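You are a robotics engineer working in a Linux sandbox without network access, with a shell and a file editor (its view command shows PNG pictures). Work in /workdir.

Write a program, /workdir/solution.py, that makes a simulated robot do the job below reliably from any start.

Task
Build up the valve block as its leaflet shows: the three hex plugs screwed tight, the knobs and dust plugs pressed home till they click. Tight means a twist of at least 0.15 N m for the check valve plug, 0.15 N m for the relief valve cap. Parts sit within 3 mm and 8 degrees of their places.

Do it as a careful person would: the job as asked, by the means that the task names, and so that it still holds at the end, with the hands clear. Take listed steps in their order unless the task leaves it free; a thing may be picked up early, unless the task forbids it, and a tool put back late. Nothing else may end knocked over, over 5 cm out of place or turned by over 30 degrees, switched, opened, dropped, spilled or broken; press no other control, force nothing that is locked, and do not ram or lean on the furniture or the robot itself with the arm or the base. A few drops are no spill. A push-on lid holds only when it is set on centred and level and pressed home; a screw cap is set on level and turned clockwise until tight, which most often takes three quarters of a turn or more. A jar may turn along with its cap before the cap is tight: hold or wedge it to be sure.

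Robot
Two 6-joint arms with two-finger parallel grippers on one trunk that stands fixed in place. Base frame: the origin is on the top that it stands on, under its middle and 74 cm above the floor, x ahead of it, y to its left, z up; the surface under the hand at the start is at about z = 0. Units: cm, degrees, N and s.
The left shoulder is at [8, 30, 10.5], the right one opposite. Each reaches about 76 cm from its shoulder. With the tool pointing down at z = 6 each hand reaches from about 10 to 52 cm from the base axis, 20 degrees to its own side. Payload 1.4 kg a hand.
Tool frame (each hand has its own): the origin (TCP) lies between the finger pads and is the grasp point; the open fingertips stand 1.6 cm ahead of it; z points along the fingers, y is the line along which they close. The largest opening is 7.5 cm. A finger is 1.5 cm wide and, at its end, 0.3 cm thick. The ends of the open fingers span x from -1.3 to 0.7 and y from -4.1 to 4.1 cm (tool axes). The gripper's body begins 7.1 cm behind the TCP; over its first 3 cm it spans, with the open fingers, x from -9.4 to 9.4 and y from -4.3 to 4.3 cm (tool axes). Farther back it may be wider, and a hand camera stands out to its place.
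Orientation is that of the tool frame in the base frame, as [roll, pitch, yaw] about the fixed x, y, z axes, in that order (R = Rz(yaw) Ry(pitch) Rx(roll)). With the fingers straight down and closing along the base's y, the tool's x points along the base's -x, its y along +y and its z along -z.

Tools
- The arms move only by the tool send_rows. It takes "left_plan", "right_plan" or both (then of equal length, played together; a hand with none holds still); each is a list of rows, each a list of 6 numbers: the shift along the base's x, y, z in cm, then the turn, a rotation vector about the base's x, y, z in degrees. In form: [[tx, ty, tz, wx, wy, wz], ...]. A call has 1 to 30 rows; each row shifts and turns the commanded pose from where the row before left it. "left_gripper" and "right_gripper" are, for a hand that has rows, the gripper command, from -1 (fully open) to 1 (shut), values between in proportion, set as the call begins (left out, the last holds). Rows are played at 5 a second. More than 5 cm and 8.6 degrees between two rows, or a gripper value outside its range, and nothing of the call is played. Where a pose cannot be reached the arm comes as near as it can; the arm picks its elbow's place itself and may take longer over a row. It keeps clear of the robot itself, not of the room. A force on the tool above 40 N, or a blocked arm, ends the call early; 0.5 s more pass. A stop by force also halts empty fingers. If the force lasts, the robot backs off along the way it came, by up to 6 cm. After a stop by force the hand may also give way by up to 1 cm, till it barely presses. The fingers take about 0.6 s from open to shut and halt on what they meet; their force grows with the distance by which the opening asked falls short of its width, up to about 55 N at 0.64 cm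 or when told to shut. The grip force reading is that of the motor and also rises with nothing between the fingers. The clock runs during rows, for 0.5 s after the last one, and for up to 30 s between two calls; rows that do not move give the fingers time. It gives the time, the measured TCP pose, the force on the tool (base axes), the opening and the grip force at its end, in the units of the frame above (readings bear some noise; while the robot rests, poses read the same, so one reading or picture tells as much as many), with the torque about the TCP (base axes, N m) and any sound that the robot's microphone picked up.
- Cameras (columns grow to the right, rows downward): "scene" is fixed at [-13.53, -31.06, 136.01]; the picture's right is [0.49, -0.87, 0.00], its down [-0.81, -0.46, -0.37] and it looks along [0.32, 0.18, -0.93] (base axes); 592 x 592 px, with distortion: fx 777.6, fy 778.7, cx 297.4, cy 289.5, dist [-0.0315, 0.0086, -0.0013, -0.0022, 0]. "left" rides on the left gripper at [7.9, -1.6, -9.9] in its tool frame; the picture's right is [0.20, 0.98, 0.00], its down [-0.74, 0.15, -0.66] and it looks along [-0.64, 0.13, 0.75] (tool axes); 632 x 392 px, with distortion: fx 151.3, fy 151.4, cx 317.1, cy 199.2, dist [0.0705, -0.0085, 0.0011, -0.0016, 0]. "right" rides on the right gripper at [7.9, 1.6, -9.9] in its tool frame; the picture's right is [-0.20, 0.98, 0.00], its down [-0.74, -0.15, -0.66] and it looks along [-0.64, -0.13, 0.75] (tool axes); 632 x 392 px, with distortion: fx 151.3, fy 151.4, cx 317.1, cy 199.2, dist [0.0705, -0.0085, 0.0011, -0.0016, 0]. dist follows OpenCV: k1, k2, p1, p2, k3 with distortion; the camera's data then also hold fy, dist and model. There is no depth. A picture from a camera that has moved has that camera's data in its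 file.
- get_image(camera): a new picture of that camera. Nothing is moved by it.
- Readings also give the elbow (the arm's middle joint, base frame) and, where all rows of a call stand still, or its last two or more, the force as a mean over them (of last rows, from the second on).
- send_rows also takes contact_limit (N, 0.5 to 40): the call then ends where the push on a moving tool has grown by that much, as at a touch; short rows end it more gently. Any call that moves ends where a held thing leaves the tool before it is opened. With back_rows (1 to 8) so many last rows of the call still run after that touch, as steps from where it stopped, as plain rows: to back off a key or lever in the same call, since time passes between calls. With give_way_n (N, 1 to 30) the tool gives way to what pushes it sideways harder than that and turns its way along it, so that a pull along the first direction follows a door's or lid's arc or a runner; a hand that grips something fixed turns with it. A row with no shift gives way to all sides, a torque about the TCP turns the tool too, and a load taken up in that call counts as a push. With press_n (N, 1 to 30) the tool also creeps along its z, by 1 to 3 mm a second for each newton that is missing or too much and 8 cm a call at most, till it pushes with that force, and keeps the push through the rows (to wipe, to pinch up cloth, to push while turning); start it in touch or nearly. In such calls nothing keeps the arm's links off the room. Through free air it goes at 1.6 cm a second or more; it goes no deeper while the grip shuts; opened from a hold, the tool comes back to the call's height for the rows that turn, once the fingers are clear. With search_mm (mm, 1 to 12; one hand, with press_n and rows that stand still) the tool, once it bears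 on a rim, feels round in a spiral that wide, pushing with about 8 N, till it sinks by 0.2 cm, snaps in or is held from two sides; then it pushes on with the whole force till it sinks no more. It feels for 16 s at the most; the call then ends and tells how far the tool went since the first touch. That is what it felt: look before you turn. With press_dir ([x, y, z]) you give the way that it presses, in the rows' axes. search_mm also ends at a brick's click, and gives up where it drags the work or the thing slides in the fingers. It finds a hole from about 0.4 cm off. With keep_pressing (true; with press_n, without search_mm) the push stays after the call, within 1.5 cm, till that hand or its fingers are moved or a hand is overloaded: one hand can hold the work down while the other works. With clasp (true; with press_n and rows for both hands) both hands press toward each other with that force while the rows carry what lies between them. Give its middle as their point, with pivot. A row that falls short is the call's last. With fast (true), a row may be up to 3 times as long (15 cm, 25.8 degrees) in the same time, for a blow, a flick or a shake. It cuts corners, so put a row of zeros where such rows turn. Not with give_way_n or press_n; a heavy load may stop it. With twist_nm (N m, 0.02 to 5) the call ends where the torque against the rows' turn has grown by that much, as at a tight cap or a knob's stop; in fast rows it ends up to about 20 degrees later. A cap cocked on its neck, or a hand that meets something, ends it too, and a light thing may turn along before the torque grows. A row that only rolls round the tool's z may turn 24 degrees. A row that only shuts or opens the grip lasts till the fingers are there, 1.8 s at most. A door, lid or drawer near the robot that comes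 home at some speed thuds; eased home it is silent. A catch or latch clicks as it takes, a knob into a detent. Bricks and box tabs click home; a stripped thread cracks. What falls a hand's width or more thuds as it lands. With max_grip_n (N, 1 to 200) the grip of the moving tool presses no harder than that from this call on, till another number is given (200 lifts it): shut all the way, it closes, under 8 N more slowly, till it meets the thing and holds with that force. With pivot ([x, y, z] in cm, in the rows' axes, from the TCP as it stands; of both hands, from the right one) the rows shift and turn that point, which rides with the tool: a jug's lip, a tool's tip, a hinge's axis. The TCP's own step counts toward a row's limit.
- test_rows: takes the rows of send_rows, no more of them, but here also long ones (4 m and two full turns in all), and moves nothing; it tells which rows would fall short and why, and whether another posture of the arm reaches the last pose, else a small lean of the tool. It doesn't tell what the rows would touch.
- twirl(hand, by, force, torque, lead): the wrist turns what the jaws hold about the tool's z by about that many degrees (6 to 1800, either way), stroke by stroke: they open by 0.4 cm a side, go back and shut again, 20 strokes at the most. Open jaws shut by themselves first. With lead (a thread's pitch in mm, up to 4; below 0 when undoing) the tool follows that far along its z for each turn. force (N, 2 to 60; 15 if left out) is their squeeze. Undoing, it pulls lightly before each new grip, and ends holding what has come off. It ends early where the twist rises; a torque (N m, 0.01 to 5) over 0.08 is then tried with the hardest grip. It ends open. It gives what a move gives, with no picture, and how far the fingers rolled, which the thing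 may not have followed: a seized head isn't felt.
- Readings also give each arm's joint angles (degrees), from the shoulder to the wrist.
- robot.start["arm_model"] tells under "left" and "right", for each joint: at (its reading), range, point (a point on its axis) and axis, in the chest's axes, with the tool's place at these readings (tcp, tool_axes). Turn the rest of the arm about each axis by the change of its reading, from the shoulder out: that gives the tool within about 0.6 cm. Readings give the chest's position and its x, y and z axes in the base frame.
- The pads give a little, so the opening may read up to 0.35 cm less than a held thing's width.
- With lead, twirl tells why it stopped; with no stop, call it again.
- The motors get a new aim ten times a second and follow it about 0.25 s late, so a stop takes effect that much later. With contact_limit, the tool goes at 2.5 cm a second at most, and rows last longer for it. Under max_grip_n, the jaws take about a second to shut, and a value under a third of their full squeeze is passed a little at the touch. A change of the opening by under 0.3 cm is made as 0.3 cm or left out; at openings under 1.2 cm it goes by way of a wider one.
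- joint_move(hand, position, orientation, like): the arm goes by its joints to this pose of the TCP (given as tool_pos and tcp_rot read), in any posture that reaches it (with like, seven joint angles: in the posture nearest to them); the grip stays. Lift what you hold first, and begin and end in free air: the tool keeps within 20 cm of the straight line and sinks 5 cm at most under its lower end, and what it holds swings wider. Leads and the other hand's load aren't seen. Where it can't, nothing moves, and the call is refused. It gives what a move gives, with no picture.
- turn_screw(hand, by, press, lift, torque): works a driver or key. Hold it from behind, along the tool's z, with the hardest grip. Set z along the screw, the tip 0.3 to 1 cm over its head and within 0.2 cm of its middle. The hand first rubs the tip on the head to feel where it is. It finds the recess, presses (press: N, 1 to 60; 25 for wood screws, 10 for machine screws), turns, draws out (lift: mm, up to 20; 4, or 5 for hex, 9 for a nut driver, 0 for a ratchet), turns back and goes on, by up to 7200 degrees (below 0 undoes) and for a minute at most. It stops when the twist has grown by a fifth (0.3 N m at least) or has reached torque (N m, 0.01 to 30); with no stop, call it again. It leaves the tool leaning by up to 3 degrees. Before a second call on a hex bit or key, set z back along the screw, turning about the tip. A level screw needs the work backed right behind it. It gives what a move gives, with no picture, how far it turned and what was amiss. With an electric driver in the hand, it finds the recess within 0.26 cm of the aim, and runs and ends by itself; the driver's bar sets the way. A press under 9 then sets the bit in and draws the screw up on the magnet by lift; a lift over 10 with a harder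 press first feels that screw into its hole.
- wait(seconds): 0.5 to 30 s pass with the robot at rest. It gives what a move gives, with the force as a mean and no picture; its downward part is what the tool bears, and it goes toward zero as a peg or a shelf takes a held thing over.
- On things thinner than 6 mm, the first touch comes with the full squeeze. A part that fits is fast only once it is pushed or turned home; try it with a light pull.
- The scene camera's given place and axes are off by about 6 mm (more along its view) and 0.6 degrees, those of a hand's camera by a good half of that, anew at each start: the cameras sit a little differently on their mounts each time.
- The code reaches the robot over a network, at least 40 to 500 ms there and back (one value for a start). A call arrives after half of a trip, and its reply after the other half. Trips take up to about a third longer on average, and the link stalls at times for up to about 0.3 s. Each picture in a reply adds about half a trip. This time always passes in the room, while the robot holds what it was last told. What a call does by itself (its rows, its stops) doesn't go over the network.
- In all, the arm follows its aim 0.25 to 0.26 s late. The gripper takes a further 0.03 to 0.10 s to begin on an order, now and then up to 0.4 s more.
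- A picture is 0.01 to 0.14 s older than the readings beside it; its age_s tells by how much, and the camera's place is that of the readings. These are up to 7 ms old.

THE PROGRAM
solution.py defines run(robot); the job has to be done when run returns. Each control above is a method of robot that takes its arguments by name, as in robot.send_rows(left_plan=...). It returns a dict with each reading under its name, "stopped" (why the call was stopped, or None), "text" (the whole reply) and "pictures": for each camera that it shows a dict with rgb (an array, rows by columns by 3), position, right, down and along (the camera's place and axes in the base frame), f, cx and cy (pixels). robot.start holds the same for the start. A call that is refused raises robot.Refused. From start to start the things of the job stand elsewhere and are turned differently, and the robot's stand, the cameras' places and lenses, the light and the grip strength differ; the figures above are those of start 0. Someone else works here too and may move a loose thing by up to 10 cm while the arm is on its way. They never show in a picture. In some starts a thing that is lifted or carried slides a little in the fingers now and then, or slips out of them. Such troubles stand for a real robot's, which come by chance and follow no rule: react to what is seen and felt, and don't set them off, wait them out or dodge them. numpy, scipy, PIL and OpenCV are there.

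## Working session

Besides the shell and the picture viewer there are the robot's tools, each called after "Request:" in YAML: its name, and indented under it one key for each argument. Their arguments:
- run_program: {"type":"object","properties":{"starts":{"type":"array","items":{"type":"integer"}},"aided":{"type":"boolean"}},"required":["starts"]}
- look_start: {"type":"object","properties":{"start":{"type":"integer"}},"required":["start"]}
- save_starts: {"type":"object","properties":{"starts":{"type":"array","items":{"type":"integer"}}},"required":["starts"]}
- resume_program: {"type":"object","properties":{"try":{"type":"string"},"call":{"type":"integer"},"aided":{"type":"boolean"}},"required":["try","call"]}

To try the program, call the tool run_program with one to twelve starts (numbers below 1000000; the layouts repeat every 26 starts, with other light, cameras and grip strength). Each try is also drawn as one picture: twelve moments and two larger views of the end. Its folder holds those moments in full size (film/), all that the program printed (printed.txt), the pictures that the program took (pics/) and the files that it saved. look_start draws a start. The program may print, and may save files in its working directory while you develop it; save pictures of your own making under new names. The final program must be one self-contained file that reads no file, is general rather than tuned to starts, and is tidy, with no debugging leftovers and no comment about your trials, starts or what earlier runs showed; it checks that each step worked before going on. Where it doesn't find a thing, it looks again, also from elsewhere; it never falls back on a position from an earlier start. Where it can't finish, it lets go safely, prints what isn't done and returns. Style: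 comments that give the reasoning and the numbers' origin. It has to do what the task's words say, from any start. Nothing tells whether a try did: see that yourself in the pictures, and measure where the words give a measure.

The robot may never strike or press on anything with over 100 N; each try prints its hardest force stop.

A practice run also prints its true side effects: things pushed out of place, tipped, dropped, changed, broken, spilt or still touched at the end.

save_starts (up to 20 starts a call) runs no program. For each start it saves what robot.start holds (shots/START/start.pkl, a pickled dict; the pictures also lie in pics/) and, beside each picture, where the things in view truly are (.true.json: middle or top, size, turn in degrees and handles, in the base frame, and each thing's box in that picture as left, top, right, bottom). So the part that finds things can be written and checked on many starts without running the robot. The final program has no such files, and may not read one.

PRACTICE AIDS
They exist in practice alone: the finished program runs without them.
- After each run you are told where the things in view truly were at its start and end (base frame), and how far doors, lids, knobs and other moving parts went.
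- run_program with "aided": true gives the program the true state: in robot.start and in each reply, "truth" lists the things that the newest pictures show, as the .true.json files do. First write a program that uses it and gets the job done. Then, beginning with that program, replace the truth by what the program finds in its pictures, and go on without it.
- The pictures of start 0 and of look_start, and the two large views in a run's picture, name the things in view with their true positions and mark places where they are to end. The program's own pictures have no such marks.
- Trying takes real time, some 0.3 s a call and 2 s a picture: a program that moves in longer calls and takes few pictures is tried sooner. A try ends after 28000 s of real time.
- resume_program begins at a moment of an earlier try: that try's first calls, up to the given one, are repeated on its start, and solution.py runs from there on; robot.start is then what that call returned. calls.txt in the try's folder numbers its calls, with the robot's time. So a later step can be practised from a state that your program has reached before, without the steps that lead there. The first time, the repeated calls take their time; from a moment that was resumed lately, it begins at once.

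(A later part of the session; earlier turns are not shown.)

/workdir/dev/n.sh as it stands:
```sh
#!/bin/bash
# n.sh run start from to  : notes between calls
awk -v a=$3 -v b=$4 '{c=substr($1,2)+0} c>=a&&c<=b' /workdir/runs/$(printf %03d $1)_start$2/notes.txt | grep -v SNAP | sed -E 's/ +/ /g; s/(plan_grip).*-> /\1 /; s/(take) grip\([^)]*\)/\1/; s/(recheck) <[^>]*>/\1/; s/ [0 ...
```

```bash
cd /workdir; cat src/55_find.py
```

```text
# ---------------------------------------------------------------------------------------------
# Finding the trays, the leaflet and the loose parts
# ---------------------------------------------------------------------------------------------

GREYS = ("steel", "black", "rubber")
SPOOL_HOLE = np.array([8.7, 0.0, 0.0])  # in a tray's frame
PEGS = [np.array([x, y, 0.0]) for x in (-8.7, 2.9) for y in (6.2, -6.2)]


def alike(first, second):
    """Whether two colours can be taken for each other."""
    return first == second or {first, second} <= set(GREYS)


def best_of(find):
    return max(find.values(), key=lambda part: part.gain)


def bench_tint(views, block):
    """The bare bench's hue in one camera's views, taken before and behind the block."""
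    spots = block.point([[x, y, -TOP] for x in (-15, -13, -11, 10, 12, 14) for y in range(-14, 15, 2)])
    samples = []
    for view in views:
        pixels = view.pixel(spots[view.holds(spots)])
        samples.append(lookup(log_colours(view.rgb), pixels[lookup(view.hidden, pixels) == 0]))
    return np.median(np.vstack(samples), axis=0)[:2]


class Plan:
    """A colour map of all views, laid on a level plane and seen from above."""

    STEP = 0.4

    def __init__(self, room, views, colour, height):
        self.corner = np.array([4.0, room.block.origin[1] - 50])
        x, y = np.meshgrid(np.arange(0, 58, self.STEP), np.arange(0, 120, self.STEP))
        points = np.stack([x + self.corner[0], y + self.corner[1], np.full(x.shape, height)], -1)
        total, self.weight = np.zeros(x.shape), np.zeros(x.shape)
        for view in views:
            way = points - view.eye
            pixels = view.pixel(points)
            seen = (view.holds(points) & (lookup(view.hidden, pixels) == 0)
                    & ~room.behind_block(view.eye, points, 0.3))
            weight = seen * (way[..., 2] * 400 / norm(way) ** 3) ** 2
            total += weight * lookup(colour_map(view, colour), pixels)
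            self.weight += weight
        self.values = total / (self.weight + 1e-9)

    def best_fit(self, points, signs, low, high, headings):
        """The place and heading at which the map is high at some points and low at the others."""
        signed = np.where(self.weight > 0.003, self.values - 0.5, 0).astype(np.float32)
        first, last = ((np.array(end) - self.corner) / self.STEP for end in (low, high))
        best = (-np.inf,)
        for heading in headings:
            cells = np.round((points @ turn([0, 0, heading]).T)[:, :2] / self.STEP).astype(int)
            half = np.abs(cells).max(0)
            kernel = np.zeros(2 * half[::-1] + 1, np.float32)
            np.add.at(kernel, tuple((cells + half).T[::-1]), signs)
            score = cv2.filter2D(signed, -1, kernel, borderType=cv2.BORDER_CONSTANT)
            score = score[int(first[1]):int(last[1]), int(first[0]):int(last[0])]
            cell = np.array(np.unravel_index(score.argmax(), score.shape)[::-1]) + first.astype(int)
            best = max(best, (score.max() / len(points), *(cell * self.STEP + self.corner), heading))
        return best[1:]


def tray_outline(half):
    outline = Outline()
    for side in (0, 1):
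        normal, along = np.eye(3)[side], np.eye(3)[1 - side]
        run = np.linspace(-1, 1, 30)[:, None] * (half[1 - side] - 0.6) * along + TRAY_TOP * UP
        for sign in (-1, 1):
            outline.add(run + sign * half[side] * normal, along, sign * normal, "wood")
    return outline


def fit_tray(views, half, place):
    """A tray as a box, its edges fitted to all views from a rough place (x, y, heading)."""
    outline, place = tray_outline(half), np.array(place, float)

    def posed(trial):
        return outline.posed(np.r_[trial[:2], 0], turn([0, 0, trial[2]]))

    for reach in (6, 3, 2):
        now, edges = posed(place), []
        for view in views:
            found, normal, contrast = now.search(view, reach)
            use = (view.holds(now.points) & (lookup(view.hidden, found) == 0) & (contrast > 0.06)
                   & (norm(now.points - view.eye) < 36))
            if use.any():
                edges.append((view, use, found[use], normal[use]))

        def misfit(trial):
            points = posed(trial).points
            return np.concatenate([(trial - place) * 0.3] + [
                ((view.pixel(points[use]) - found) * normal).sum(1)
                for view, use, found, normal in edges])

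        place = least_squares(misfit, place, loss="cauchy", f_scale=reach / 3).x
    return np.r_[place[:2], 0], turn([0, 0, place[2]]), half


def find_furniture(room, views):
    """Puts the three trays and the two leaflets into the room."""
    y = room.block.origin[1]
    wood, trays = Plan(room, views, "wood", TRAY_TOP), []
    for half, low, high in ((TRAY_HALF, 15, 36), (TRAY_HALF, -40, -15), (KIT_HALF, 46, 62)):
        outline = tray_outline(half)
        gaps = np.array([-2.0, -1.2, -0.4, 0.4, 1.2, 2.0])
        points = outline.points + gaps[:, None, None] * outline.outward
        place = wood.best_fit(points.reshape(-1, 3), np.repeat(-np.sign(gaps), len(outline.points)),
                              (18, y + low), (44, y + high), np.arange(-24, 25, 2))
        trays.append(fit_tray(views, half, place))
    room.trays, (middle, axes, half) = trays[:2], trays[2]
    # The other kit's parts are low along its near side, with tall shafts farther off.
    room.kit = [trays[2], (middle, axes, np.r_[half[:2] - 0.7, 4.0]),
                (middle + axes @ [0, 7, 0], axes, np.array([half[0], 6.0, 10.5]))]
    gaps = np.array([-2.0, -1.2, -0.4, 0.4, 1.2, 2.0])
    foot = np.array([[gap, side, 0] for gap in gaps for side in np.linspace(-20.5, 20.5, 60)])
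    place = Plan(room, views, "pale", 0.0).best_fit(foot, np.sign(foot[:, 0]), (38, y - 14),
                                                    (58, y + 14), np.arange(-16, 17, 1))
    room.leaflets = [room.board(*place, 22.0), room.board(middle[0] + 15, middle[1] + 22, 0, 26.0)]
    room.surveyed = True


class Finder:
    """Keeps the room's list of loose parts true to the pictures.

    A find is a spot where something lies, with the best reading of it for each kind it may be.
    """

    def __init__(self, room):
        self.room = room
        self.finds = []
        self.loose = {kind: kind.count for kind in KINDS}
        self.blanks = []  # spots at which the fingers have got nothing
        self.emptied = []  # spots from which a spool has been taken

    def blanks_at(self, part):
        return sum(norm(part.centre - spot) < 1.5 for spot in self.blanks)

    def share_out(self):
        """Gives the kinds that are still loose to the finds that they fit best."""
        slots = [kind for kind, count in self.loose.items() for _ in range(count)]
        worth = np.array([[find[kind].gain * find[kind].match if kind in find else 0
                           for kind in slots] for find in self.finds], float)
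        worth = worth.reshape(len(self.finds), len(slots))
        for row, find in zip(worth, self.finds):
            row *= 0.5 ** self.blanks_at(best_of(find))
        self.room.parts = [self.finds[i][slots[j]] for i, j
                           in zip(*linear_sum_assignment(worth, maximize=True)) if worth[i, j] > 0]

    def patches(self, views, centre, level, colour, half, most=3, skip=None):
        """Cuts of the views that show a place best, with what cannot be told there blanked."""
        grey = colour in GREYS and level < TOP - 0.5
        probes = centre + np.vstack([np.zeros(3), 0.7 * circle(6)])
        worth = []
        for view in views:
            way = centre - view.eye
            if norm(way) < 40 and view.holds(centre, 3):
                clear = 1 - self.room.unclear(view, probes, level, grey).mean()
                if clear > 0.5:
                    worth.append((clear / norm(way), view))
        patches = []
        for _, view in sorted(worth, key=lambda pair: -pair[0])[:most]:
            patch = Patch(view, centre, half, 0.12, level > TOP - 0.5)
            coarse = self.room.unclear(view, patch.points[::2, ::2], level, grey)
            patch.known *= 1 - cv2.resize(coarse.astype(np.float32), patch.known.shape)
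            for part in self.room.parts + self.room.tall():
                way = part.centre - view.eye
                near = norm(np.cross(unit(way), patch.ray)) * patch.range < half + part.kind.length
                if part is not skip and near and (alike(part.kind.colour, colour)
                                                  or norm(way) < patch.range):
                    patch.hide(part)
            patches.append(patch)
        return patches

    def identify(self, views, spot, level, kinds, skip=None):
        """For each of these kinds that may lie at a spot, the pose that fits the views best."""
        half = max(np.hypot(kind.length / 2, kind.radius) for kind in kinds) + 0.6
        patches = self.patches(views, np.r_[spot[:2], level + 1.1], level, kinds[0].colour, half,
                               skip=skip)
        find, shifts = {}, square(1.0, 0.1)
        # Parts mostly stand upright, so in far views any other pose has to fit clearly better.
        handicap = 0.96 if sum(patch.range < 21 for patch in patches) > 2 else 0.93

        def ranked(kind, axes, patches):
            parts = [Part(kind, np.r_[spot[:2], level + kind.depth(axis)], axis) for axis in axes]
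            parts = [best_place(patches, part, shifts, True) for part in parts]
            return sorted(parts, key=lambda part: -part.gain * (part.axis[2] > 0.99 or handicap))

        for kind in kinds if patches else ():
            likely = [part.axis for part in ranked(kind, kind.resting_axes(), patches[:2])[:6]]
            pose, *rivals = ranked(kind, likely + [UP] * (0 in kind.rests), patches)
            if abs(pose.axis[2]) < 0.99:
                pose = ranked(kind, turn(np.outer(range(-15, 16, 5), UP)) @ pose.axis, patches)[0]
            part = best_place(patches, pose, square(0.3, 0.1))
            part.doubtful = any(rival.gain > 0.87 * pose.gain for rival in rivals
                                if abs(rival.axis[2] - part.axis[2]) > 0.1)
            if self.room.bears(part):
                find[kind] = part
        best = max([part.gain for part in find.values()], default=0)
        return {kind: part for kind, part in find.items()
                if part.gain > 0.6 * best and part.match > max(kind.least, 0.2)}

    def locate(self, views, part, reach=1.0, most=3):
        """A part whose height and axis are known, at the level shift that fits the views best."""
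        half = np.hypot(part.kind.length / 2, part.kind.radius) + 0.3
        patches = self.patches(views, part.centre, self.room.level(part.centre), part.kind.colour,
                               half, most, part)
        if not patches:
            return Part(part.kind, part.centre, part.axis)
        return best_place(patches, part, square(reach, reach / 15))

    def shows(self, view, part):
        """Whether nothing keeps a view from showing a part that lies there."""
        return bool(self.patches([view], part.centre, self.room.level(part.centre),
                                 part.kind.colour, 0.0, skip=part))

    def missing(self, kind, match=0.0):
        """How many loose parts of a kind have not been found, with a match above that."""
        return self.loose[kind] - sum(part.kind is kind and part.match > match
                                      for part in self.room.parts)

    def forget(self, part):
        self.finds = [find for find in self.finds if part not in find.values()]
        self.share_out()

    def find_hole(self, knob, views):
        """Tips a knob to where a view shows its hole, the only mark on it; tells if one does.

        The hole is darker than the ball beside it and inward of it, also when it is seen at the
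        very rim. Its brightness is lower by a logarithm of 0.4 to 1.5, a shadow's by less.
        """
        level, options = self.room.level(knob.centre), [(0.42, None)]
        aside = square(1.0, 0.04)[:, :2]
        aside = aside[(norm(aside) < 0.985) & (norm(aside) > 0.01), None]
        facing = np.sqrt(1 - norm(aside) ** 2)[..., None]
        beside, inward = circle(8)[:, :1] * unit(aside) @ [[0, 1], [-1, 0]], circle(8)[:, 1:2]
        hole = KNOB.waist * aside + 0.22 * (beside - inward * facing * unit(aside))
        ball = (KNOB.waist * aside + 0.68 * beside - inward * (0.3 + 0.38 * facing) * unit(aside))
        ball = (ball * np.minimum(1, KNOB.waist / norm(ball))[..., None])[:, :5]
        for patch in self.patches(views, knob.centre, level, "black", 2.0, 6, knob):
            middle = best_place([patch], knob, square(0.8, 0.1)).at(KNOB.waist)
            light = log_colours(patch.cut(patch.view.rgb))[..., 2]
            inner, outer = (sample(light, patch.project(middle + spots @ patch.plane))
                            for spots in (hole, ball))
            depth = np.sort(outer, 1)[:, :2].mean(1) - inner.mean(1)
            if patch.range < 28:
                options.append((depth.max(),
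                                (facing * patch.ray - aside @ patch.plane)[depth.argmax(), 0]))
        axis = max(options, key=lambda option: option[0])[1]
        if axis is not None:
            knob.tip(axis)
            if not knob.perched:
                knob.centre[2], knob.perched = level + KNOB.depth(axis), True
        return axis is not None

    def recheck(self, part, views):
        """What fresh views make of a known part: the part anew, or None where it is gone.

        It is placed as the first view shows it. One view alone can only put it in doubt.
        """
        old = next(find for find in self.finds if part in find.values())
        level, known = part.foot if part.views else self.room.level(part.centre), views + part.views
        if part.perched:
            found = self.locate(views, part)
            found.perched = True
            find = {part.kind: found} if found.seen else {}
        else:
            kinds = [kind for kind in self.wanted() if alike(kind.colour, part.kind.colour)]
            kinds = list(dict.fromkeys([part.kind] + kinds))
            find = self.identify(views, part.centre, level, kinds, part)
            if find and norm((best_of(find).centre - part.centre)[:2]) < 0.8 and part.views:
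                find = self.identify(known, part.centre, level, kinds, part)
            else:
                known = views
        # A spool mirrors its tray so well that only the fingers can tell that it is gone.
        hidden = part.kind is SPOOL and part.perched and self.blanks_at(part) < 2
        if not find and (len(views) == 1 or hidden):
            part.doubtful = True
            return part
        self.finds = [other for other in self.finds if other is not old] + [find] * bool(find)
        self.share_out()
        for fresh in find.values():
            if fresh in self.room.parts:
                if fresh.kind is KNOB:
                    fresh.doubtful = not self.find_hole(fresh, known)
                found = self.locate(views[:1], fresh, 0.6)
                fresh.centre = found.centre if found.seen else fresh.centre
                return fresh
        return None

    def in_hand(self, arm, view):
        """The held part as the hand's own camera shows it.

        Between the pads it cannot be off to the side. Its height was felt, so a shift across
        the line of sight is more likely a level one.
        """
        held, kind, axes = arm.load, arm.load.kind, arm.pose()[1]
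        patch = Patch(arm.in_tool(view), held.centre, np.hypot(kind.length / 2, kind.radius), 0.08)
        patch.known *= 1 - patch.cut(np.float32(hand_mask(arm, arm.width, 1)))
        way = unit((axes @ np.cross(patch.ray, [0, 1, 0]) * [8, 8, 1]) @ axes * [1, 0, 1])
        shifts = (square(0.7, 0.03) @ axes if kind in RINGS
                  else np.outer(np.linspace(-0.7, 0.7, 71), way))
        return best_place([patch], held, shifts)

    def sticks_out(self, view, kind, bore, radius):
        """Whether a part's colour shows round a bore's opening, and not only down in it."""
        for patch in self.patches([view], bore, TOP, kind.colour, 1.5):
            rim = bore + (radius + 0.05) * circle(20)
            outside = patch.known * (1 - patch.shrunk(patch.paint(patch.canvas(), rim, 100)))
            return (patch.cut(colour_map(view, kind.colour)) * outside > 0.55).sum() > 9
        return False

    def seeds(self, view):
        """Spots (colour, place, level) at which the view shows something of a part's size."""
        # Grey parts would merge with the block and the leaflet where they show next to them.
        rays = view.ray(np.stack(np.meshgrid(*(np.arange(0.5, size, 2) for size in view.size)), -1))
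        grey = np.any([meets_box(view.eye, rays, np.inf, middle, axes, half + 0.25)
                       for middle, axes, half in self.room.leaflets + self.room.body()], axis=0)
        grey = cv2.resize(np.uint8(grey), view.size, interpolation=cv2.INTER_NEAREST)
        for colour in ("red", "blue", "green", "yellow", "black", "steel"):
            mask = np.uint8((colour_map(view, colour) > 0.55)
                            & (view.hidden + grey * (colour in GREYS) == 0))
            _, _, stats, centres = cv2.connectedComponentsWithStats(mask)
            for area, pixel in zip(stats[1:, cv2.CC_STAT_AREA], centres[1:]):
                if not 8 <= area < 4000:
                    continue
                rays = view.ray(pixel + np.array([[0, 0], [1, 0], [0, 1]]))
                solid = norm(np.cross(rays[1] - rays[0], rays[2] - rays[0]))
                for level in (0.0, FOOT_HALF[2], TRAY_TOP):
                    spot = view.ground(pixel, level + 1.1)
                    size = area * solid * norm(spot - view.eye) ** 2
                    if (0.35 < size < 18 and norm(spot - view.eye) < 36 and spot[0] > -2
                            and level in self.room.level(spot + 1.3 * circle(6))
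                            and not self.off_limits(spot)
                            and not self.room.unclear(view, spot[None], level, colour in GREYS)[0]):
                        yield colour, spot, level

    def off_limits(self, spot):
        return any(box_distance(spot * [1, 1, 0], *box) < 0
                   for box in self.room.kit[:1] + self.room.leaflets)

    def explained(self, view, colour, spot):
        """Whether a sure find of that colour lies on the view's ray through a spot."""
        ray = unit(spot - view.eye)
        known = [part for part in map(best_of, self.finds) if part.match > part.kind.sure]
        for part in known + self.room.fitted:
            aside = norm(np.cross(part.balls()[:, :3] - view.eye, ray)).min()
            if alike(part.kind.colour, colour) and aside < part.kind.radius + 0.2:
                return True
        return False

    def wanted(self):
        """The kinds that may lie about. Spools and O-rings leave their trays only by accident."""
        return [kind for kind in KINDS if self.loose[kind] > sum(
            part.kind is kind and part.perched and not self.blanks_at(part)
            for part in self.room.parts)]

    def discover(self, views):
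        """Adds the things that the views show and the list does not hold yet."""
        wanted, tried = self.wanted(), []
        for view in views:
            for colour, spot, level in self.seeds(view):
                kinds = [kind for kind in wanted if alike(kind.colour, colour)]
                if kinds and not self.explained(view, colour, spot) and not any(
                        norm(spot - entry[2]) < 0.7 and alike(colour, entry[1]) for entry in tried):
                    tried.append((view, colour, spot, self.identify(views, spot, level, kinds)))
        tried = [entry for entry in tried if entry[3]]
        tried.sort(key=lambda entry: -best_of(entry[3]).gain * best_of(entry[3]).match)
        for view, colour, spot, find in tried:
            if not self.explained(view, colour, spot):
                near = [other for other in self.finds if best_of(find).clashes(best_of(other))]
                if near:  # another reading of what lies there
                    near[0].update({**find, **near[0]})
                else:
                    self.finds.append(find)
        self.share_out()

    def look_on_block(self, views, kind):
        """Tries a kind all over the block's top, with all that belongs there blanked out."""
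        block = self.room.block
        for view in views:
            for hole, radius in HOLES:
                fill_hull(view.hidden, view.pixel(block.point(hole) + radius * circle(16)))
            self.room.blank_out(view, view.hidden, self.room.tall())
        finds = [self.identify(views, block.point([x, y, 0]), TOP, [kind])
                 for x in np.linspace(-3.8, 3.8, 5) for y in np.linspace(-10.4, 10.4, 12)]
        finds = [find for find in finds if find and find[kind].match > max(kind.sure, 0.3)]
        if finds:
            self.finds.append(max(finds, key=lambda find: find[kind].gain))
            self.share_out()
        return bool(finds)

    def look_in_trays(self, views, thorough):
        """Spools stand in a hole of their tray, and O-rings hang on its pegs.

        After a thorough look, a spool counts as there even unseen: it is too tall to overlook.
        """
        places = [(SPOOL, SPOOL_HOLE, 0.6)] + [(kind, peg, 2.6) for peg in PEGS for kind in RINGS]
        for (middle, axes, _), (kind, place, foot) in product(self.room.trays, places):
            part = Part(kind, middle + axes @ place + (foot + kind.length / 2) * UP)
            if any(norm(part.centre - spot) < 1.5 for spot in self.emptied + [
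                    find[kind].centre for find in self.finds if kind in find]):
                continue
            found = self.locate(views, part, 0.8) if kind in self.wanted() else part
            if found.match > max(kind.least, 0.15):
                part = found
            elif kind is SPOOL and thorough:
                part.gain = part.match = 0.15
            if part.match:
                part.perched = True
                self.finds.append({kind: part})
        self.share_out()
```

```bash
cd /workdir; cat src/40_parts.py; cat build.sh; cat dev/lint.py; cat dev/ed.py; ls runs | tail -5
```

```text
# ---------------------------------------------------------------------------------------------
# The parts, and how they show in a picture
# ---------------------------------------------------------------------------------------------


def arc(radius, centre, low, high, steps=9):
    """Rings (height, radius) of a ball's zone between two latitudes."""
    angle = np.radians(np.linspace(low, high, steps))
    return list(zip(centre + radius * np.sin(angle), radius * np.cos(angle)))


def stack(*drums):
    """Cylinders (top, radius) that stand on each other."""
    feet = [0] + [top for top, _ in drums]
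    return [[(foot, radius), (top, radius)] for foot, (top, radius) in zip(feet, drums)]


def coil(radius, length):
    return dict(pieces=stack((length, radius)), rests=(0, 90), reversible=True, waist=length / 2,
                hole=[(0, radius - 0.2), (length, radius - 0.2)], faint=0.35)


def torus(radius):
    cord = arc(0.28, 0.28, -90, 90, 5)
    return dict(pieces=[[(z, radius - 0.3 + r) for z, r in cord]], rests=(0,), reversible=True,
                hole=[(z, radius - 0.3 - r) for z, r in cord], waist=0.28, width=0.5, faint=0.3,
                least=0.28, squeeze=14)


class Kind:
    """A kind of part. All are round: convex pieces, each given by rings (height, radius).

    Heights count from the part's lower end as it is built in. rests are the tilts of its axis
    at which it can lie on a level surface. The pads take it at its waist; while it stands, the
    fingertips go down to its hem, if it has one, as what is below that goes into the block.
    faint is the share of its silhouette that may fail to show its colour. From the match least
    it counts as seen where it is expected, and from sure anywhere: shadows and marks match by
    up to 0.4, and so does polished steel.
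    """

    def __init__(self, name, colour, count, pieces, rests, waist, hem=None, hole=(),
                 reversible=False, faint=0.5, least=0.1, sure=0.42, squeeze=30, width=None):
        self.name, self.colour, self.count = name, colour, count
        self.pieces = [np.array(piece, float) for piece in pieces]
        self.rings = np.vstack(self.pieces)
        self.hole = np.array(hole, float)
        self.length, self.radius = self.rings.max(0)
        self.rests, self.reversible = rests, reversible
        self.faint, self.least, self.sure = faint, least, sure
        self.waist, self.hem, self.squeeze = waist, hem, squeeze
        self.width = width or 2 * max(np.interp(waist, *piece.T, left=0, right=0)
                                      for piece in self.pieces)

    def depth(self, axis):
        """How far the part reaches below its middle when its axis points that way."""
        rise = np.asarray(axis)[..., 2:]
        return ((self.length / 2 - self.rings[:, 0]) * rise
                + self.rings[:, 1] * np.sqrt(np.maximum(1 - rise ** 2, 0))).max(-1)

    def resting_axes(self):
        axes = []
        for tilt in np.radians(self.rests):
            count = 1 if np.sin(tilt) < 0.01 else 12
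            around = circle(count)[:6 if self.reversible else None]
            axes += list(np.sin(tilt) * around + np.cos(tilt) * UP)
        return axes


BALL = Kind("steel ball", "steel", 2, [arc(0.95, 0.95, -90, 90)], (0,), 0.95, faint=0.35, sure=0.3)
POPPET = Kind("relief poppet", "yellow", 1, [[(0, 0.55), (0.6, 1.15), (1.8, 1.15)]],
              (0, 46, 90, 180), 1.2, 0.95)
CHECK_SPRING = Kind("check spring", "yellow", 2, hem=1.3, **coil(0.9, 2.0))
RELIEF_SPRING = Kind("relief spring", "red", 1, hem=1.5, **coil(1.1, 2.7))
CHECK_RING = Kind("check valve o-ring", "rubber", 2, **torus(1.65))
RELIEF_RING = Kind("relief valve o-ring", "green", 1, **torus(1.85))
CHECK_PLUG = Kind("check valve plug", "steel", 2, stack((1.3, 0.95), (1.5, 1.8), (2.7, 1.45)),
                  (0, 55, 109, 180), 2.1, 1.75, faint=0.4)
RELIEF_CAP = Kind("relief valve cap", "yellow", 1, stack((1.3, 1.15), (1.5, 2.0), (3.2, 1.65)),
                  (0, 55, 103, 180), 2.4, 1.95)
RETURN_SPRING = Kind("return spring", "blue", 2, hem=1.15, **coil(0.7, 2.2))
SPOOL = Kind("valve spool", "steel", 2,
             stack((1.1, 0.78), (1.7, 0.45), (2.6, 0.78), (3.2, 0.45), (4.2, 0.78), (4.8, 0.45),
                   (6.55, 0.78), (7.7, 0.36)), (90,), 5.5, 4.6, faint=0.3, least=0.06, sure=0.1)
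KNOB = Kind("spool knob", "black", 2, [arc(1.4, 1.1, -52, 90)], (0,), 1.1, squeeze=50)
DUST_PLUGS = {
    colour: Kind(f"{colour} dust plug", colour, 1, stack((1.0, 0.72), (1.2, 1.2), (2.3, 0.84)),
                 (0, 64, 108, 180), 1.8, 1.45, squeeze=40)
    for colour in PORTS}
KINDS = [BALL, POPPET, CHECK_SPRING, RELIEF_SPRING, CHECK_RING, RELIEF_RING, CHECK_PLUG, RELIEF_CAP,
         RETURN_SPRING, SPOOL, KNOB, *DUST_PLUGS.values()]
RINGS = (CHECK_RING, RELIEF_RING)
SCREWED = (RELIEF_CAP, CHECK_PLUG)
CLICKED = (KNOB, *DUST_PLUGS.values())


def across(axis):
    """Two unit vectors square to an axis and to each other."""
    first = unit(np.cross(axis, [1.0, 0, 0] if abs(axis[0]) < 0.8 else [0, 1.0, 0]))
    return np.array([first, np.cross(axis, first)])


def tilt_of(axis):
    return np.degrees(np.arccos(np.clip(np.asarray(axis)[..., 2], -1, 1)))


class Part:
    """A part by its middle and its axis, in the base frame or, while held, in the tool frame."""

    ROUND = circle(20)[:, :2]

    def __init__(self, kind, centre, axis=UP):
        self.kind = kind
        self.centre, self.axis = np.array(centre, float), unit(np.array(axis, float))
        # What the pictures said of it: the views, its score in them and the share of a full one.
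        self.views, self.gain, self.match = [], 0.0, 0.0
        self.doubtful = False  # another pose would fit them nearly as well
        self.perched = False  # in a hole or on a peg, which fixes its height and its axis

    @property
    def lodged(self):
        """Whether it is stuck in the mouth of its bore, where it leans by an unknown angle."""
        return self.perched and self.kind not in (SPOOL, KNOB, *RINGS)

    @property
    def seen(self):
        return self.match > self.kind.least

    def at(self, height):
        """The point of its axis at that height above its lower end."""
        return self.centre + (np.asarray(height)[..., None] - self.kind.length / 2) * self.axis

    @property
    def foot(self):
        """The height of its lowest point."""
        return self.centre[2] - self.kind.depth(self.axis)

    def points(self, rings):
        spokes = self.ROUND @ across(self.axis)
        return self.at(rings[:, 0])[:, None] + rings[:, 1, None, None] * spokes

    def posed(self, origin, axes):
        return Part(self.kind, origin + axes @ self.centre, axes @ self.axis)

    def seen_from(self, origin, axes):
        return self.posed(-axes.T @ origin, axes.T)

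    def tip(self, axis):
        """Turns it about its waist."""
        self.centre = self.at(self.kind.waist) + (self.kind.length / 2 - self.kind.waist) * axis
        self.axis = axis

    def clashes(self, other):
        """Whether two parts would take up the same room, beyond the errors of their places."""
        reach = sum(min(part.kind.radius, part.kind.length / 2) for part in (self, other))
        return norm(self.centre - other.centre) < max(1.2, reach - 0.6)

    def rods(self):
        return [(self.at((piece[0, 0] + piece[-1, 0]) / 2), self.axis, piece[:, 1].max(),
                 (piece[-1, 0] - piece[0, 0]) / 2) for piece in self.kind.pieces]

    def balls(self):
        radius = min(self.kind.radius, self.kind.length / 2)
        heights = np.linspace(radius, self.kind.length - radius, 2 + int(self.kind.length / 2))
        centres = self.at(heights)
        if self.kind in RINGS:
            centres = self.points(np.array([[radius, self.kind.radius - radius]]))[0, ::2]
        return np.c_[centres, np.full(len(centres), radius)]


def grown(image, size):
    return cv2.dilate(image, cv2.getStructuringElement(cv2.MORPH_ELLIPSE, (size, size)))


def log_colours(rgb):
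    """Red over green, green over blue, and brightness, as logarithms."""
    red, green, blue = cv2.split(np.log(cv2.GaussianBlur(np.float32(rgb), (0, 0), 0.6) + 6))
    return cv2.merge([red - green, green - blue, green])


def surroundings(image):
    """The median over some 50 pixels of an image with values from 0 to 5.6."""
    coarse = cv2.resize(image * 45, None, fx=0.25, fy=0.25, interpolation=cv2.INTER_AREA)
    median = cv2.medianBlur(np.clip(coarse + 0.5, 0, 255).astype(np.uint8), 13)
    return cv2.resize(median.astype(np.float32), image.shape[::-1]) / 45


def colour_map(view, colour):
    """How surely each pixel has that colour, from 0 to 1.

    Hues count from the bench's brown in the same camera, which takes out the colour cast.
    Against that brown, wood is 0.1 yellower and anything grey has 0.45 less of both ratios.
    """
    if "maps" not in view.cache:
        warm, sunny, light = cv2.split(log_colours(view.rgb) - np.float32([*view.arm.tint, 0]))

        def trimmed(hue, excess):
            """A blurred edge lies where a channel's excess, not its ratio, is down to half."""
            excess = np.maximum(excess, 0) * np.exp(light)
            return grown(hue, 5) * ramp(excess / (grown(excess, 5) + 1), 0.2, 0.6)

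        yellow = trimmed(ramp(sunny - 0.8 * warm, 0.25, 0.55) * ramp(warm, -0.35, -0.2),
                         0.9 - np.exp(-sunny))
        maps = dict(red=trimmed(ramp(warm, 0.2, 0.5), np.exp(warm) - 1.05),
                    blue=trimmed(ramp(-sunny, 0.4, 0.65), np.exp(-sunny) - 1),
                    green=trimmed(np.minimum(ramp(-warm, 0.1, 0.35), ramp(sunny, -0.05, 0.1))
                                  * (1 - yellow), 1 - np.exp(warm)), yellow=yellow)
        # The fringe of a blue or green part passes through grey.
        plain = 1 - grown(np.maximum(maps["blue"], maps["green"]), 7)
        pale = -warm - sunny
        sheen = np.clip(surroundings(pale + 2) - 2, -0.05, 0.14)
        grey = ramp(pale - 0.8 * sheen, 0.06, 0.28) * plain
        lighter = light - surroundings(light)
        dark = ramp(-lighter, 0.3, 0.8) * plain * ramp(pale, -0.3, -0.05)
        groove = cv2.morphologyEx(light, cv2.MORPH_BLACKHAT, np.ones((9, 9), np.uint8))
        maps.update(black=np.maximum(grey * (1 - ramp(lighter, 0.1, 0.5)), dark),
                    rubber=np.maximum(ramp(groove, 0.15, 0.5) * plain * ramp(pale, -0.3, -0.1), dark),
                    steel=grey * ramp(lighter, -0.8, -0.4),
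                    pale=ramp(pale, 0.08, 0.25), wood=ramp(sunny, -0.02, 0.12))
        view.cache["maps"] = {name: np.uint8(255 * values) for name, values in maps.items()}
    return view.cache["maps"][colour] / np.float32(255)


def slopes(image):
    """Squared slopes of an image, over all its channels: with the angle doubled, and in size."""
    x, y = (np.atleast_3d(cv2.Sobel(image, cv2.CV_32F, *way, scale=1 / 8))
            for way in ((1, 0), (0, 1)))
    return (x * x - y * y).sum(2), 2 * (x * y).sum(2), (x * x + y * y).sum(2)


class Patch:
    """A small, straight-on, undistorted cut of a view round a point, to hold parts against.

    A part scores by its colour inside its silhouette and by edges along its outlines. Against
    the block, which is grey itself, steel has only its edges and black only its darkness.
    """

    SLACK = 11  # cells by which a part is shifted about
    BAND = 0.5  # a cm of outline counts as much as this many square cm of colour

    def __init__(self, view, centre, half, step, on_block=False):
        self.view, self.step, self.on_block = view, step, on_block
        self.range = norm(centre - view.eye)
        self.ray = (centre - view.eye) / self.range
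        self.plane = across(self.ray)
        self.half = int(half / step) + self.SLACK
        grid = np.arange(-self.half, self.half + 1) * step
        self.points = centre + np.stack(np.meshgrid(grid, grid), -1) @ self.plane
        self.pixels = view.pixel(self.points).astype(np.float32)
        self.known = view.holds(self.points, 1).astype(np.float32)
        self.evidence = {}

    def cut(self, image):
        return cv2.remap(image, self.pixels, None, cv2.INTER_LINEAR,
                         borderMode=cv2.BORDER_REPLICATE)

    def project(self, points):
        way = points - self.view.eye
        scale = self.range / self.step / (way @ self.ray)
        return (way @ self.plane.T) * scale[..., None] + self.half

    def canvas(self):
        """A blank sheet three times as fine as the patch."""
        return np.zeros(3 * np.array(self.known.shape), np.uint8)

    def corners(self, points):
        """Points on a canvas, as OpenCV takes them."""
        return np.round((self.project(points) * 3 + 1) * 16).astype(np.int32)

    def paint(self, canvas, points, shade):
        hull = cv2.convexHull(self.corners(points).reshape(-1, 2))
        return cv2.fillConvexPoly(canvas, hull, shade, cv2.LINE_8, 4)

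    def shrunk(self, canvas):
        return cv2.resize(canvas, self.known.shape, interpolation=cv2.INTER_AREA) / np.float32(100)

    def drawing(self, part):
        """A part with its sides at 1 and the end faces that show at 2."""
        kind, canvas = part.kind, self.canvas()
        order = 1 if part.axis @ self.ray < 0 else -1
        for piece in kind.pieces[::order]:
            points = part.points(piece)[::order]
            self.paint(canvas, points, 100)
            if len(piece) < 5:  # the other pieces are rounded
                self.paint(canvas, points[-1], 200)
        if len(kind.hole):
            points = part.points(kind.hole)[::order]
            self.paint(canvas, points[-1], 100)
            canvas *= np.maximum.reduce([self.paint(np.ones_like(canvas), ring, 0)
                                         for ring in points])
        return self.shrunk(canvas)

    def gleam(self, part):
        """Where polished steel looks grey as it mirrors the room above, and not the brown bench."""
        canvas = self.canvas()
        for piece in part.kind.pieces[::1 if part.axis @ self.ray < 0 else -1]:
            points = part.points(np.vstack([piece[0] * [1, 0], piece, piece[-1] * [1, 0]]))
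            beside = np.roll(points, -1, 1)
            facets = np.stack([points[:-1], beside[:-1], beside[1:], points[1:]], 2).reshape(-1, 4, 3)
            normals = unit(np.cross(facets[:, 2] - facets[:, 0], facets[:, 3] - facets[:, 1]))
            facing = normals @ self.ray
            lit = (facing < 0) & ((self.ray - 2 * facing[:, None] * normals) @ self.view.up > 0.1)
            self.paint(canvas, points, 0)
            for facet in self.corners(facets[lit]):
                cv2.fillConvexPoly(canvas, facet, 100, cv2.LINE_8, 4)
        return self.shrunk(canvas)

    def hide(self, part):
        self.known *= 1 - grown(np.minimum(self.drawing(part), 1), 5)

    def clues(self, kind):
        """What each cell adds if it is inside the part, or on an outline that runs either way."""
        if "edges" not in self.evidence:
            along, slant, size = slopes(log_colours(self.cut(self.view.rgb)))
            scale = grown(size, 5) + (0.35 * self.step) ** 2
            sure = 1 - grown(1 - self.known, 3)
            self.evidence["edges"] = [along / scale * sure, slant / scale * sure, -0.15 * sure]
        if kind not in self.evidence:
            colour = "rubber" if self.on_block and kind is KNOB else kind.colour
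            share = (self.cut(colour_map(self.view, colour)) - kind.faint) * self.known
            self.evidence[kind] = cv2.merge([share] + self.evidence["edges"]) * self.step ** 2
        return self.evidence[kind]

    def evenness(self):
        """What each cell adds if it is on a flat end face, which is lit alike all over."""
        if "even" not in self.evidence:
            size = slopes(log_colours(self.cut(self.view.rgb))[..., 2])[2]
            self.evidence["even"] = (0.7 - 2 * size / (size + (0.5 * self.step) ** 2)) * (
                1 - grown(1 - self.known, 3)) * self.step ** 2
        return self.evidence["even"]

    def scores(self, part, faces):
        """The part's score at each shift by whole cells, and the most that it could score.

        Its faces tell its poses apart, but not it from the bare bench, so they count on demand.
        """
        kind = part.kind
        drawing = self.drawing(part)
        coloured = self.gleam(part) * (not self.on_block) if kind.colour == "steel" else drawing
        along, slant, size = slopes(cv2.GaussianBlur(drawing, (0, 0), 0.5))
        weight = self.BAND / self.step * np.minimum(np.sqrt(size), 0.4) / (size + 1e-6)
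        shape = cv2.merge([np.minimum(coloured, 1), along * weight, slant * weight, size * weight])
        inner = slice(self.SLACK, -self.SLACK)
        most = (shape * self.known[..., None]).sum((0, 1)) @ [1 - kind.faint, 0, 0, 0.5]
        scores = cv2.matchTemplate(self.clues(kind), shape[inner, inner], cv2.TM_CCORR)
        if faces:
            face = np.float32((drawing > 1.9) & (grown(size, 3) < 0.003))
            scores += cv2.matchTemplate(self.evenness(), face[inner, inner], cv2.TM_CCORR)
        return scores, most * self.step ** 2


def best_place(patches, part, shifts, faces=False):
    """The part, moved by that one of the shifts at which it scores best in all patches."""
    total, most = np.zeros(len(shifts)), 1e-3
    for patch in patches:
        scores, full = patch.scores(part, faces)
        if len(patches) > 1:  # views from far apart agree only to about 0.2 cm
            scores = (scores + 2 * grown(scores, 5)) / 3
        moves = patch.project(part.centre + shifts) - patch.project(part.centre) + patch.SLACK
        total += map_coordinates(scores, moves.T[::-1], order=3, mode="nearest")
        most += full
    found = Part(part.kind, part.centre + shifts[total.argmax()], part.axis)
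    found.views = [patch.view for patch in patches]
    found.gain, found.match = total.max() / len(patches), total.max() / most
    return found


def square(half, step):
    """Level shifts that fill a square."""
    steps = np.arange(-half, half + step / 2, step)
    return np.array([[x, y, 0] for x in steps for y in steps])
#!/bin/bash
# usage: build.sh [dev/expN.py]   (no argument: final program)
cd /workdir
python - "$@" <<'P'
import glob,sys
s='\n\n'.join(open(f).read() for f in sorted(glob.glob('src/*.py')))
if len(sys.argv)>1:
    s=s.replace('def run(robot)','def _run(robot)')+'\n\n'+open('dev/harness.py').read()+'\n\n'+''.join(open(f).read()+'\n' for f in sys.argv[1:])
open('solution.py','w').write(s)
compile(s,'solution.py','exec')
P
"""poor man's lint of the final build: undefined names, unknown attributes, unused things, long lines"""
import ast,builtins,glob,re,symtable,collections
s='\n\n'.join(open(f).read() for f in sorted(glob.glob('/workdir/src/*.py'))); t=ast.parse(s)
top=symtable.symtable(s,'x','exec'); G={x.get_name() for x in top.get_symbols() if x.is_assigned() or x.is_imported() or x.is_namespace()}
def walk(tb):
    for x in tb.get_symbols():
        if x.is_referenced() and x.is_global() and x.get_name() not in G and not hasattr(builtins,x.get_name()): print('undefined',x.get_name(),'in',tb.get_name())
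    for c in tb.get_children(): walk(c)
walk(top)
words=collections.Counter(n.id for n in ast.walk(t) if isinstance(n,ast.Name) and isinstance(n.ctx,ast.Load))+collections.Counter(n.attr for n in ast.walk(t) if isinstance(n,ast.Attribute) and isinstance(n.ctx,ast.Load))
defs={n.name for n in ast.walk(t) if isinstance(n,(ast.FunctionDef,ast.ClassDef))}|{n.attr for n in ast.walk(t) if isinstance(n,ast.Attribute) and isinstance(n.ctx,ast.Store)}|G
for c in ast.walk(t):
    if isinstance(c,ast.ClassDef): defs|={x.id for n in c.body if isinstance(n,ast.Assign) for x in n.targets}
print('unused',sorted(d for d in defs if not words[d] and not d.startswith('__') and d!='run'))
for n in ast.walk(t):
    if isinstance(n,ast.Attribute) and isinstance(n.ctx,ast.Load) and re.match(r'(self|arm|seat|part|kind|finder|job|room|view|patch|grip|self\.(finder|room|block)|grip\.arm|seat\.kind|part\.kind)$',ast.unparse(n.value)) and n.attr not in defs|{'direct','left','joints','opening'}: print('attr?',ast.unparse(n),n.lineno)
for f in ast.walk(t):
    if isinstance(f,ast.FunctionDef):
        L={n.id for n in ast.walk(f) if isinstance(n,ast.Name) and isinstance(n.ctx,ast.Load)}|{n.target.id for n in ast.walk(f) if isinstance(n,ast.AugAssign) and isinstance(n.target,ast.Name)}
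        u=({n.id for n in ast.walk(f) if isinstance(n,ast.Name) and isinstance(n.ctx,ast.Store)}|{a.arg for a in f.args.args})-L-{'_','self'}
        if u: print('unused local',f.name,u)
print('long',[(f.split('/')[-1][:2],i+1) for f in sorted(glob.glob('/workdir/src/*.py')) for i,l in enumerate(open(f)) if len(l)>101])
def edit(path,*pairs):
    path=path if path.startswith('/') else __import__('glob').glob('/workdir/src/'+path+'*')[0]
    s=open(path).read()
    for p in pairs:
        if len(p)==2:
            a,b=p; assert s.count(a)==1,(path,a,s.count(a)); s=s.replace(a,b)
        else:
            a,z,b=p; assert s.count(a)==1,(path,a,s.count(a)); i=s.index(a); j=s.index(z,i+1) if z else len(s); s=s[:i]+b+s[j:]
    open(path,'w').write(s)
038_start286
038_start288
038_start289
038_start303
038_start31
```

```bash
cd /workdir; ls runs/038_start27 | head -20; head -c 1500 runs/038_start27/calls.txt; echo; wc runs/038_start27/calls.txt; ls runs/038_start27/pics | wc -l; cd dev; W=170 ./n.sh 38 27 1030 1420 | cut -c1-200 | head -70; python lint.py
```

```text
calls.txt
film
film.png
log.pkl
notes.txt
pics
printed.txt
snap_1039.pkl
snap_1125.pkl
snap_1227.pkl
snap_126.pkl
snap_1318.pkl
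snap_1382.pkl
snap_1486.pkl
snap_155.pkl
snap_238.pkl
snap_269.pkl
snap_297.pkl
snap_331.pkl
snap_360.pkl
1 1.6 s send_rows
2 1.8 s get_image
3 3.9 s send_rows
4 4.1 s get_image
5 6.2 s send_rows
6 6.4 s get_image
7 8.5 s send_rows
8 8.6 s get_image
9 10.8 s send_rows
10 10.9 s get_image
11 12.9 s send_rows
12 13.1 s get_image
13 15.7 s send_rows
14 19.6 s send_rows
15 19.8 s get_image
16 21.9 s send_rows
17 22.1 s get_image
18 29.1 s send_rows
19 29.3 s get_image
20 35.4 s send_rows
21 35.5 s get_image
22 38.1 s send_rows
23 38.3 s get_image
24 42.1 s send_rows
25 42.3 s get_image
26 46.7 s send_rows
27 46.9 s get_image
28 51.2 s send_rows
29 54.7 s send_rows
30 54.8 s get_image
31 61.4 s send_rows
32 61.5 s get_image
33 64.5 s send_rows
34 64.6 s get_image
35 71.5 s send_rows
36 72.4 s send_rows
37 72.6 s get_image
38 76.0 s send_rows
39 76.2 s get_image
40 81.3 s send_rows
41 81.4 s get_image
42 85.4 s send_rows
43 85.6 s get_image
44 88.1 s send_rows
45 88.3 s get_image
46 92.7 s send_rows
47 92.8 s get_image
48 97.8 s send_rows
49 97.9 s get_image
50 103.3 s send_rows
51 103.4 s get_image
52 107.9 s send_rows
53 108.1 s get_image
54 111.4 s send_rows
55 111.5 s get_image
56 114.8 s send_rows
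57 117.5 s send_rows
58 117.7 s get_image
59 121.0 s send_rows
60 121.2 s get_image
61 124.5 s send_rows
62 124.7 s get_image
63 129.1 s send_rows
64 129.3 s get_image
65 134.0 s send_rows
66 134.2 s get_image
67 169.9 s send_rows
68 170.1 s get_image
69 172.8 s send_rows
70 174.1 s send_rows
71 175.5 s send_rows
72 177.0 s send_rows
73 179.1 s send_rows
74 179.2 s get_image
75 181.4 s s
 1539  6156 35284 runs/038_start27/calls.txt
410
[1037 p146] !! plan_grip Trouble there is no way to take the red dust plug
[1037 p146] RECOVER
[1039 p146] FIT [red dust plug +9.5] cpu 127
[1067 p146] !! plan_grip Trouble there is no way to take the red dust plug
[1070 p147] look_at <red dust plug [13.48 31.5 1.15] t0 g4.6 m0.79> -> pic147 | 
[1072 p148] look_at <red dust plug [13.48 31.5 1.15] t0 g4.6 m0.79> pic147 -> pic148 | 
[1074 p149] look_at <red dust plug [13.48 31.5 1.15] t0 g4.6 m0.79> pic147 pic148 -> pic149 | 
[1074 p149] recheck pic147 pic148 pic149 -> <red dust plug [13.6 31.5 1.15] t0 g4.6 m0.79> | truth-belief [-0.2 -0.2 0.05] tilt 0
[1074 p149] examine <red dust plug [13.48 31.5 1.15] t0 g4.6 m0.79> -> None | 
[1081 p151] look_at <red dust plug [13.6 31.5 1.15] t0 g4.6 m0.79> -> pic151 | 
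[1081 p151] recheck pic151 -> <red dust plug [13.54 31.46 1.15] t0 g4.6 m0.80> | truth-belief [-0.14 -0.16 0.05] tilt 0
[1097 p151] !! plan_grip Trouble there is no way to take the red dust plug
[1123 p151] !! plan_grip Trouble there is no way to take the red dust plug
[1123 p151] RECOVER
[1125 p151] FIT [red dust plug +9.5] cpu 141
[1153 p151] !! plan_grip Trouble there is no way to take the red dust plug
[1155 p152] look_at <red dust plug [13.54 31.46 1.15] t0 g4.6 m0.80> -> pic152 | 
[1157 p153] look_at <red dust plug [13.54 31.46 1.15] t0 g4.6 m0.80> pic152 -> pic153 | 
[1159 p154] look_at <red dust plug [13.54 31.46 1.15] t0 g4.6 m0.80> pic152 pic153 -> pic154 | 
[1159 p154] recheck pic152 pic153 pic154 -> <red dust plug [13.44 31.5 1.15] t0 g4.7 m0.81> | truth-belief [-0.04 -0.2 0.05] tilt 0
[1159 p154] examine <red dust plug [13.54 31.46 1.15] t0 g4.6 m0.80> -> None | 
[1185 p154] !! plan_grip Trouble there is no way to take the red dust plug
[1185 p154] RECOVER
[1187 p154] STOCK
[1227 p173] FIT [red dust plug +9.5] cpu 157
[1240 p175] look_at <red dust plug [13.44 31.5 1.15] t0 g4.7 m0.81> -> pic175 | 
[1254 p175] !! plan_grip Trouble there is no way to take the red dust plug
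[1280 p175] !! plan_grip Trouble there is no way to take the red dust plug
[1282 p176] look_at <red dust plug [13.44 31.5 1.15] t0 g4.7 m0.81> -> pic176 | 
[1284 p177] look_at <red dust plug [13.44 31.5 1.15] t0 g4.7 m0.81> pic176 -> pic177 | 
[1286 p178] look_at <red dust plug [13.44 31.5 1.15] t0 g4.7 m0.81> pic176 pic177 -> pic178 | 
[1286 p178] recheck pic176 pic177 pic178 -> <red dust plug [13.44 31.5 1.15] t0 g4.7 m0.81> | truth-belief [-0.04 -0.2 0.05] tilt 0
[1286 p178] examine <red dust plug [13.44 31.5 1.15] t0 g4.7 m0.81> -> None | 
[1316 p178] !! plan_grip Trouble there is no way to take the red dust plug
[1316 p178] RECOVER
[1318 p178] FIT [red dust plug +9.5] cpu 168
[1346 p178] !! plan_grip Trouble there is no way to take the red dust plug
[1348 p179] look_at <red dust plug [13.44 31.5 1.15] t0 g4.7 m0.81> -> pic179 | 
[1350 p180] look_at <red dust plug [13.44 31.5 1.15] t0 g4.7 m0.81> pic179 -> pic180 | 
[1352 p181] look_at <red dust plug [13.44 31.5 1.15] t0 g4.7 m0.81> pic179 pic180 -> pic181 | 
[1352 p181] recheck pic179 pic180 pic181 -> <red dust plug [13.52 31.54 1.15] t0 g4.7 m0.81> | truth-belief [-0.12 -0.24 0.05] tilt 0
[1352 p181] examine <red dust plug [13.44 31.5 1.15] t0 g4.7 m0.81> -> None | 
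[1380 p181] !! plan_grip Trouble there is no way to take the red dust plug
[1380 p181] RECOVER
[1382 p181] FIT [red dust plug +9.5] cpu 177
[1410 p181] !! plan_grip Trouble there is no way to take the red dust plug
[1412 p182] look_at <red dust plug [13.52 31.54 1.15] t0 g4.7 m0.81> -> pic182 | 
[1414 p183] look_at <red dust plug [13.52 31.54 1.15] t0 g4.7 m0.81> pic182 -> pic183 | 
[1416 p184] look_at <red dust plug [13.52 31.54 1.15] t0 g4.7 m0.81> pic182 pic183 -> pic184 | 
[1416 p184] recheck pic182 pic183 pic184 -> <red dust plug [13.62 31.56 1.15] t0 g4.4 m0.80> | truth-belief [-0.22 -0.26 0.05] tilt 0
[1416 p184] examine <red dust plug [13.52 31.54 1.15] t0 g4.7 m0.81> -> None | 
unused []
attr? grip._replace 2324
attr? grip.askew 2491
attr? grip._replace 2303
attr? grip.cost 2310
attr? grip.cost 2324
attr? grip.cost 2357
attr? grip.cost 2306
attr? grip._replace 2358
attr? grip.cost 2366
attr? grip.cost 2303
attr? grip.askew 2676
long [('40', 216), ('40', 298), ('50', 54), ('55', 21), ('55', 62), ('60', 173), ('70', 313), ('80', 182)]
```

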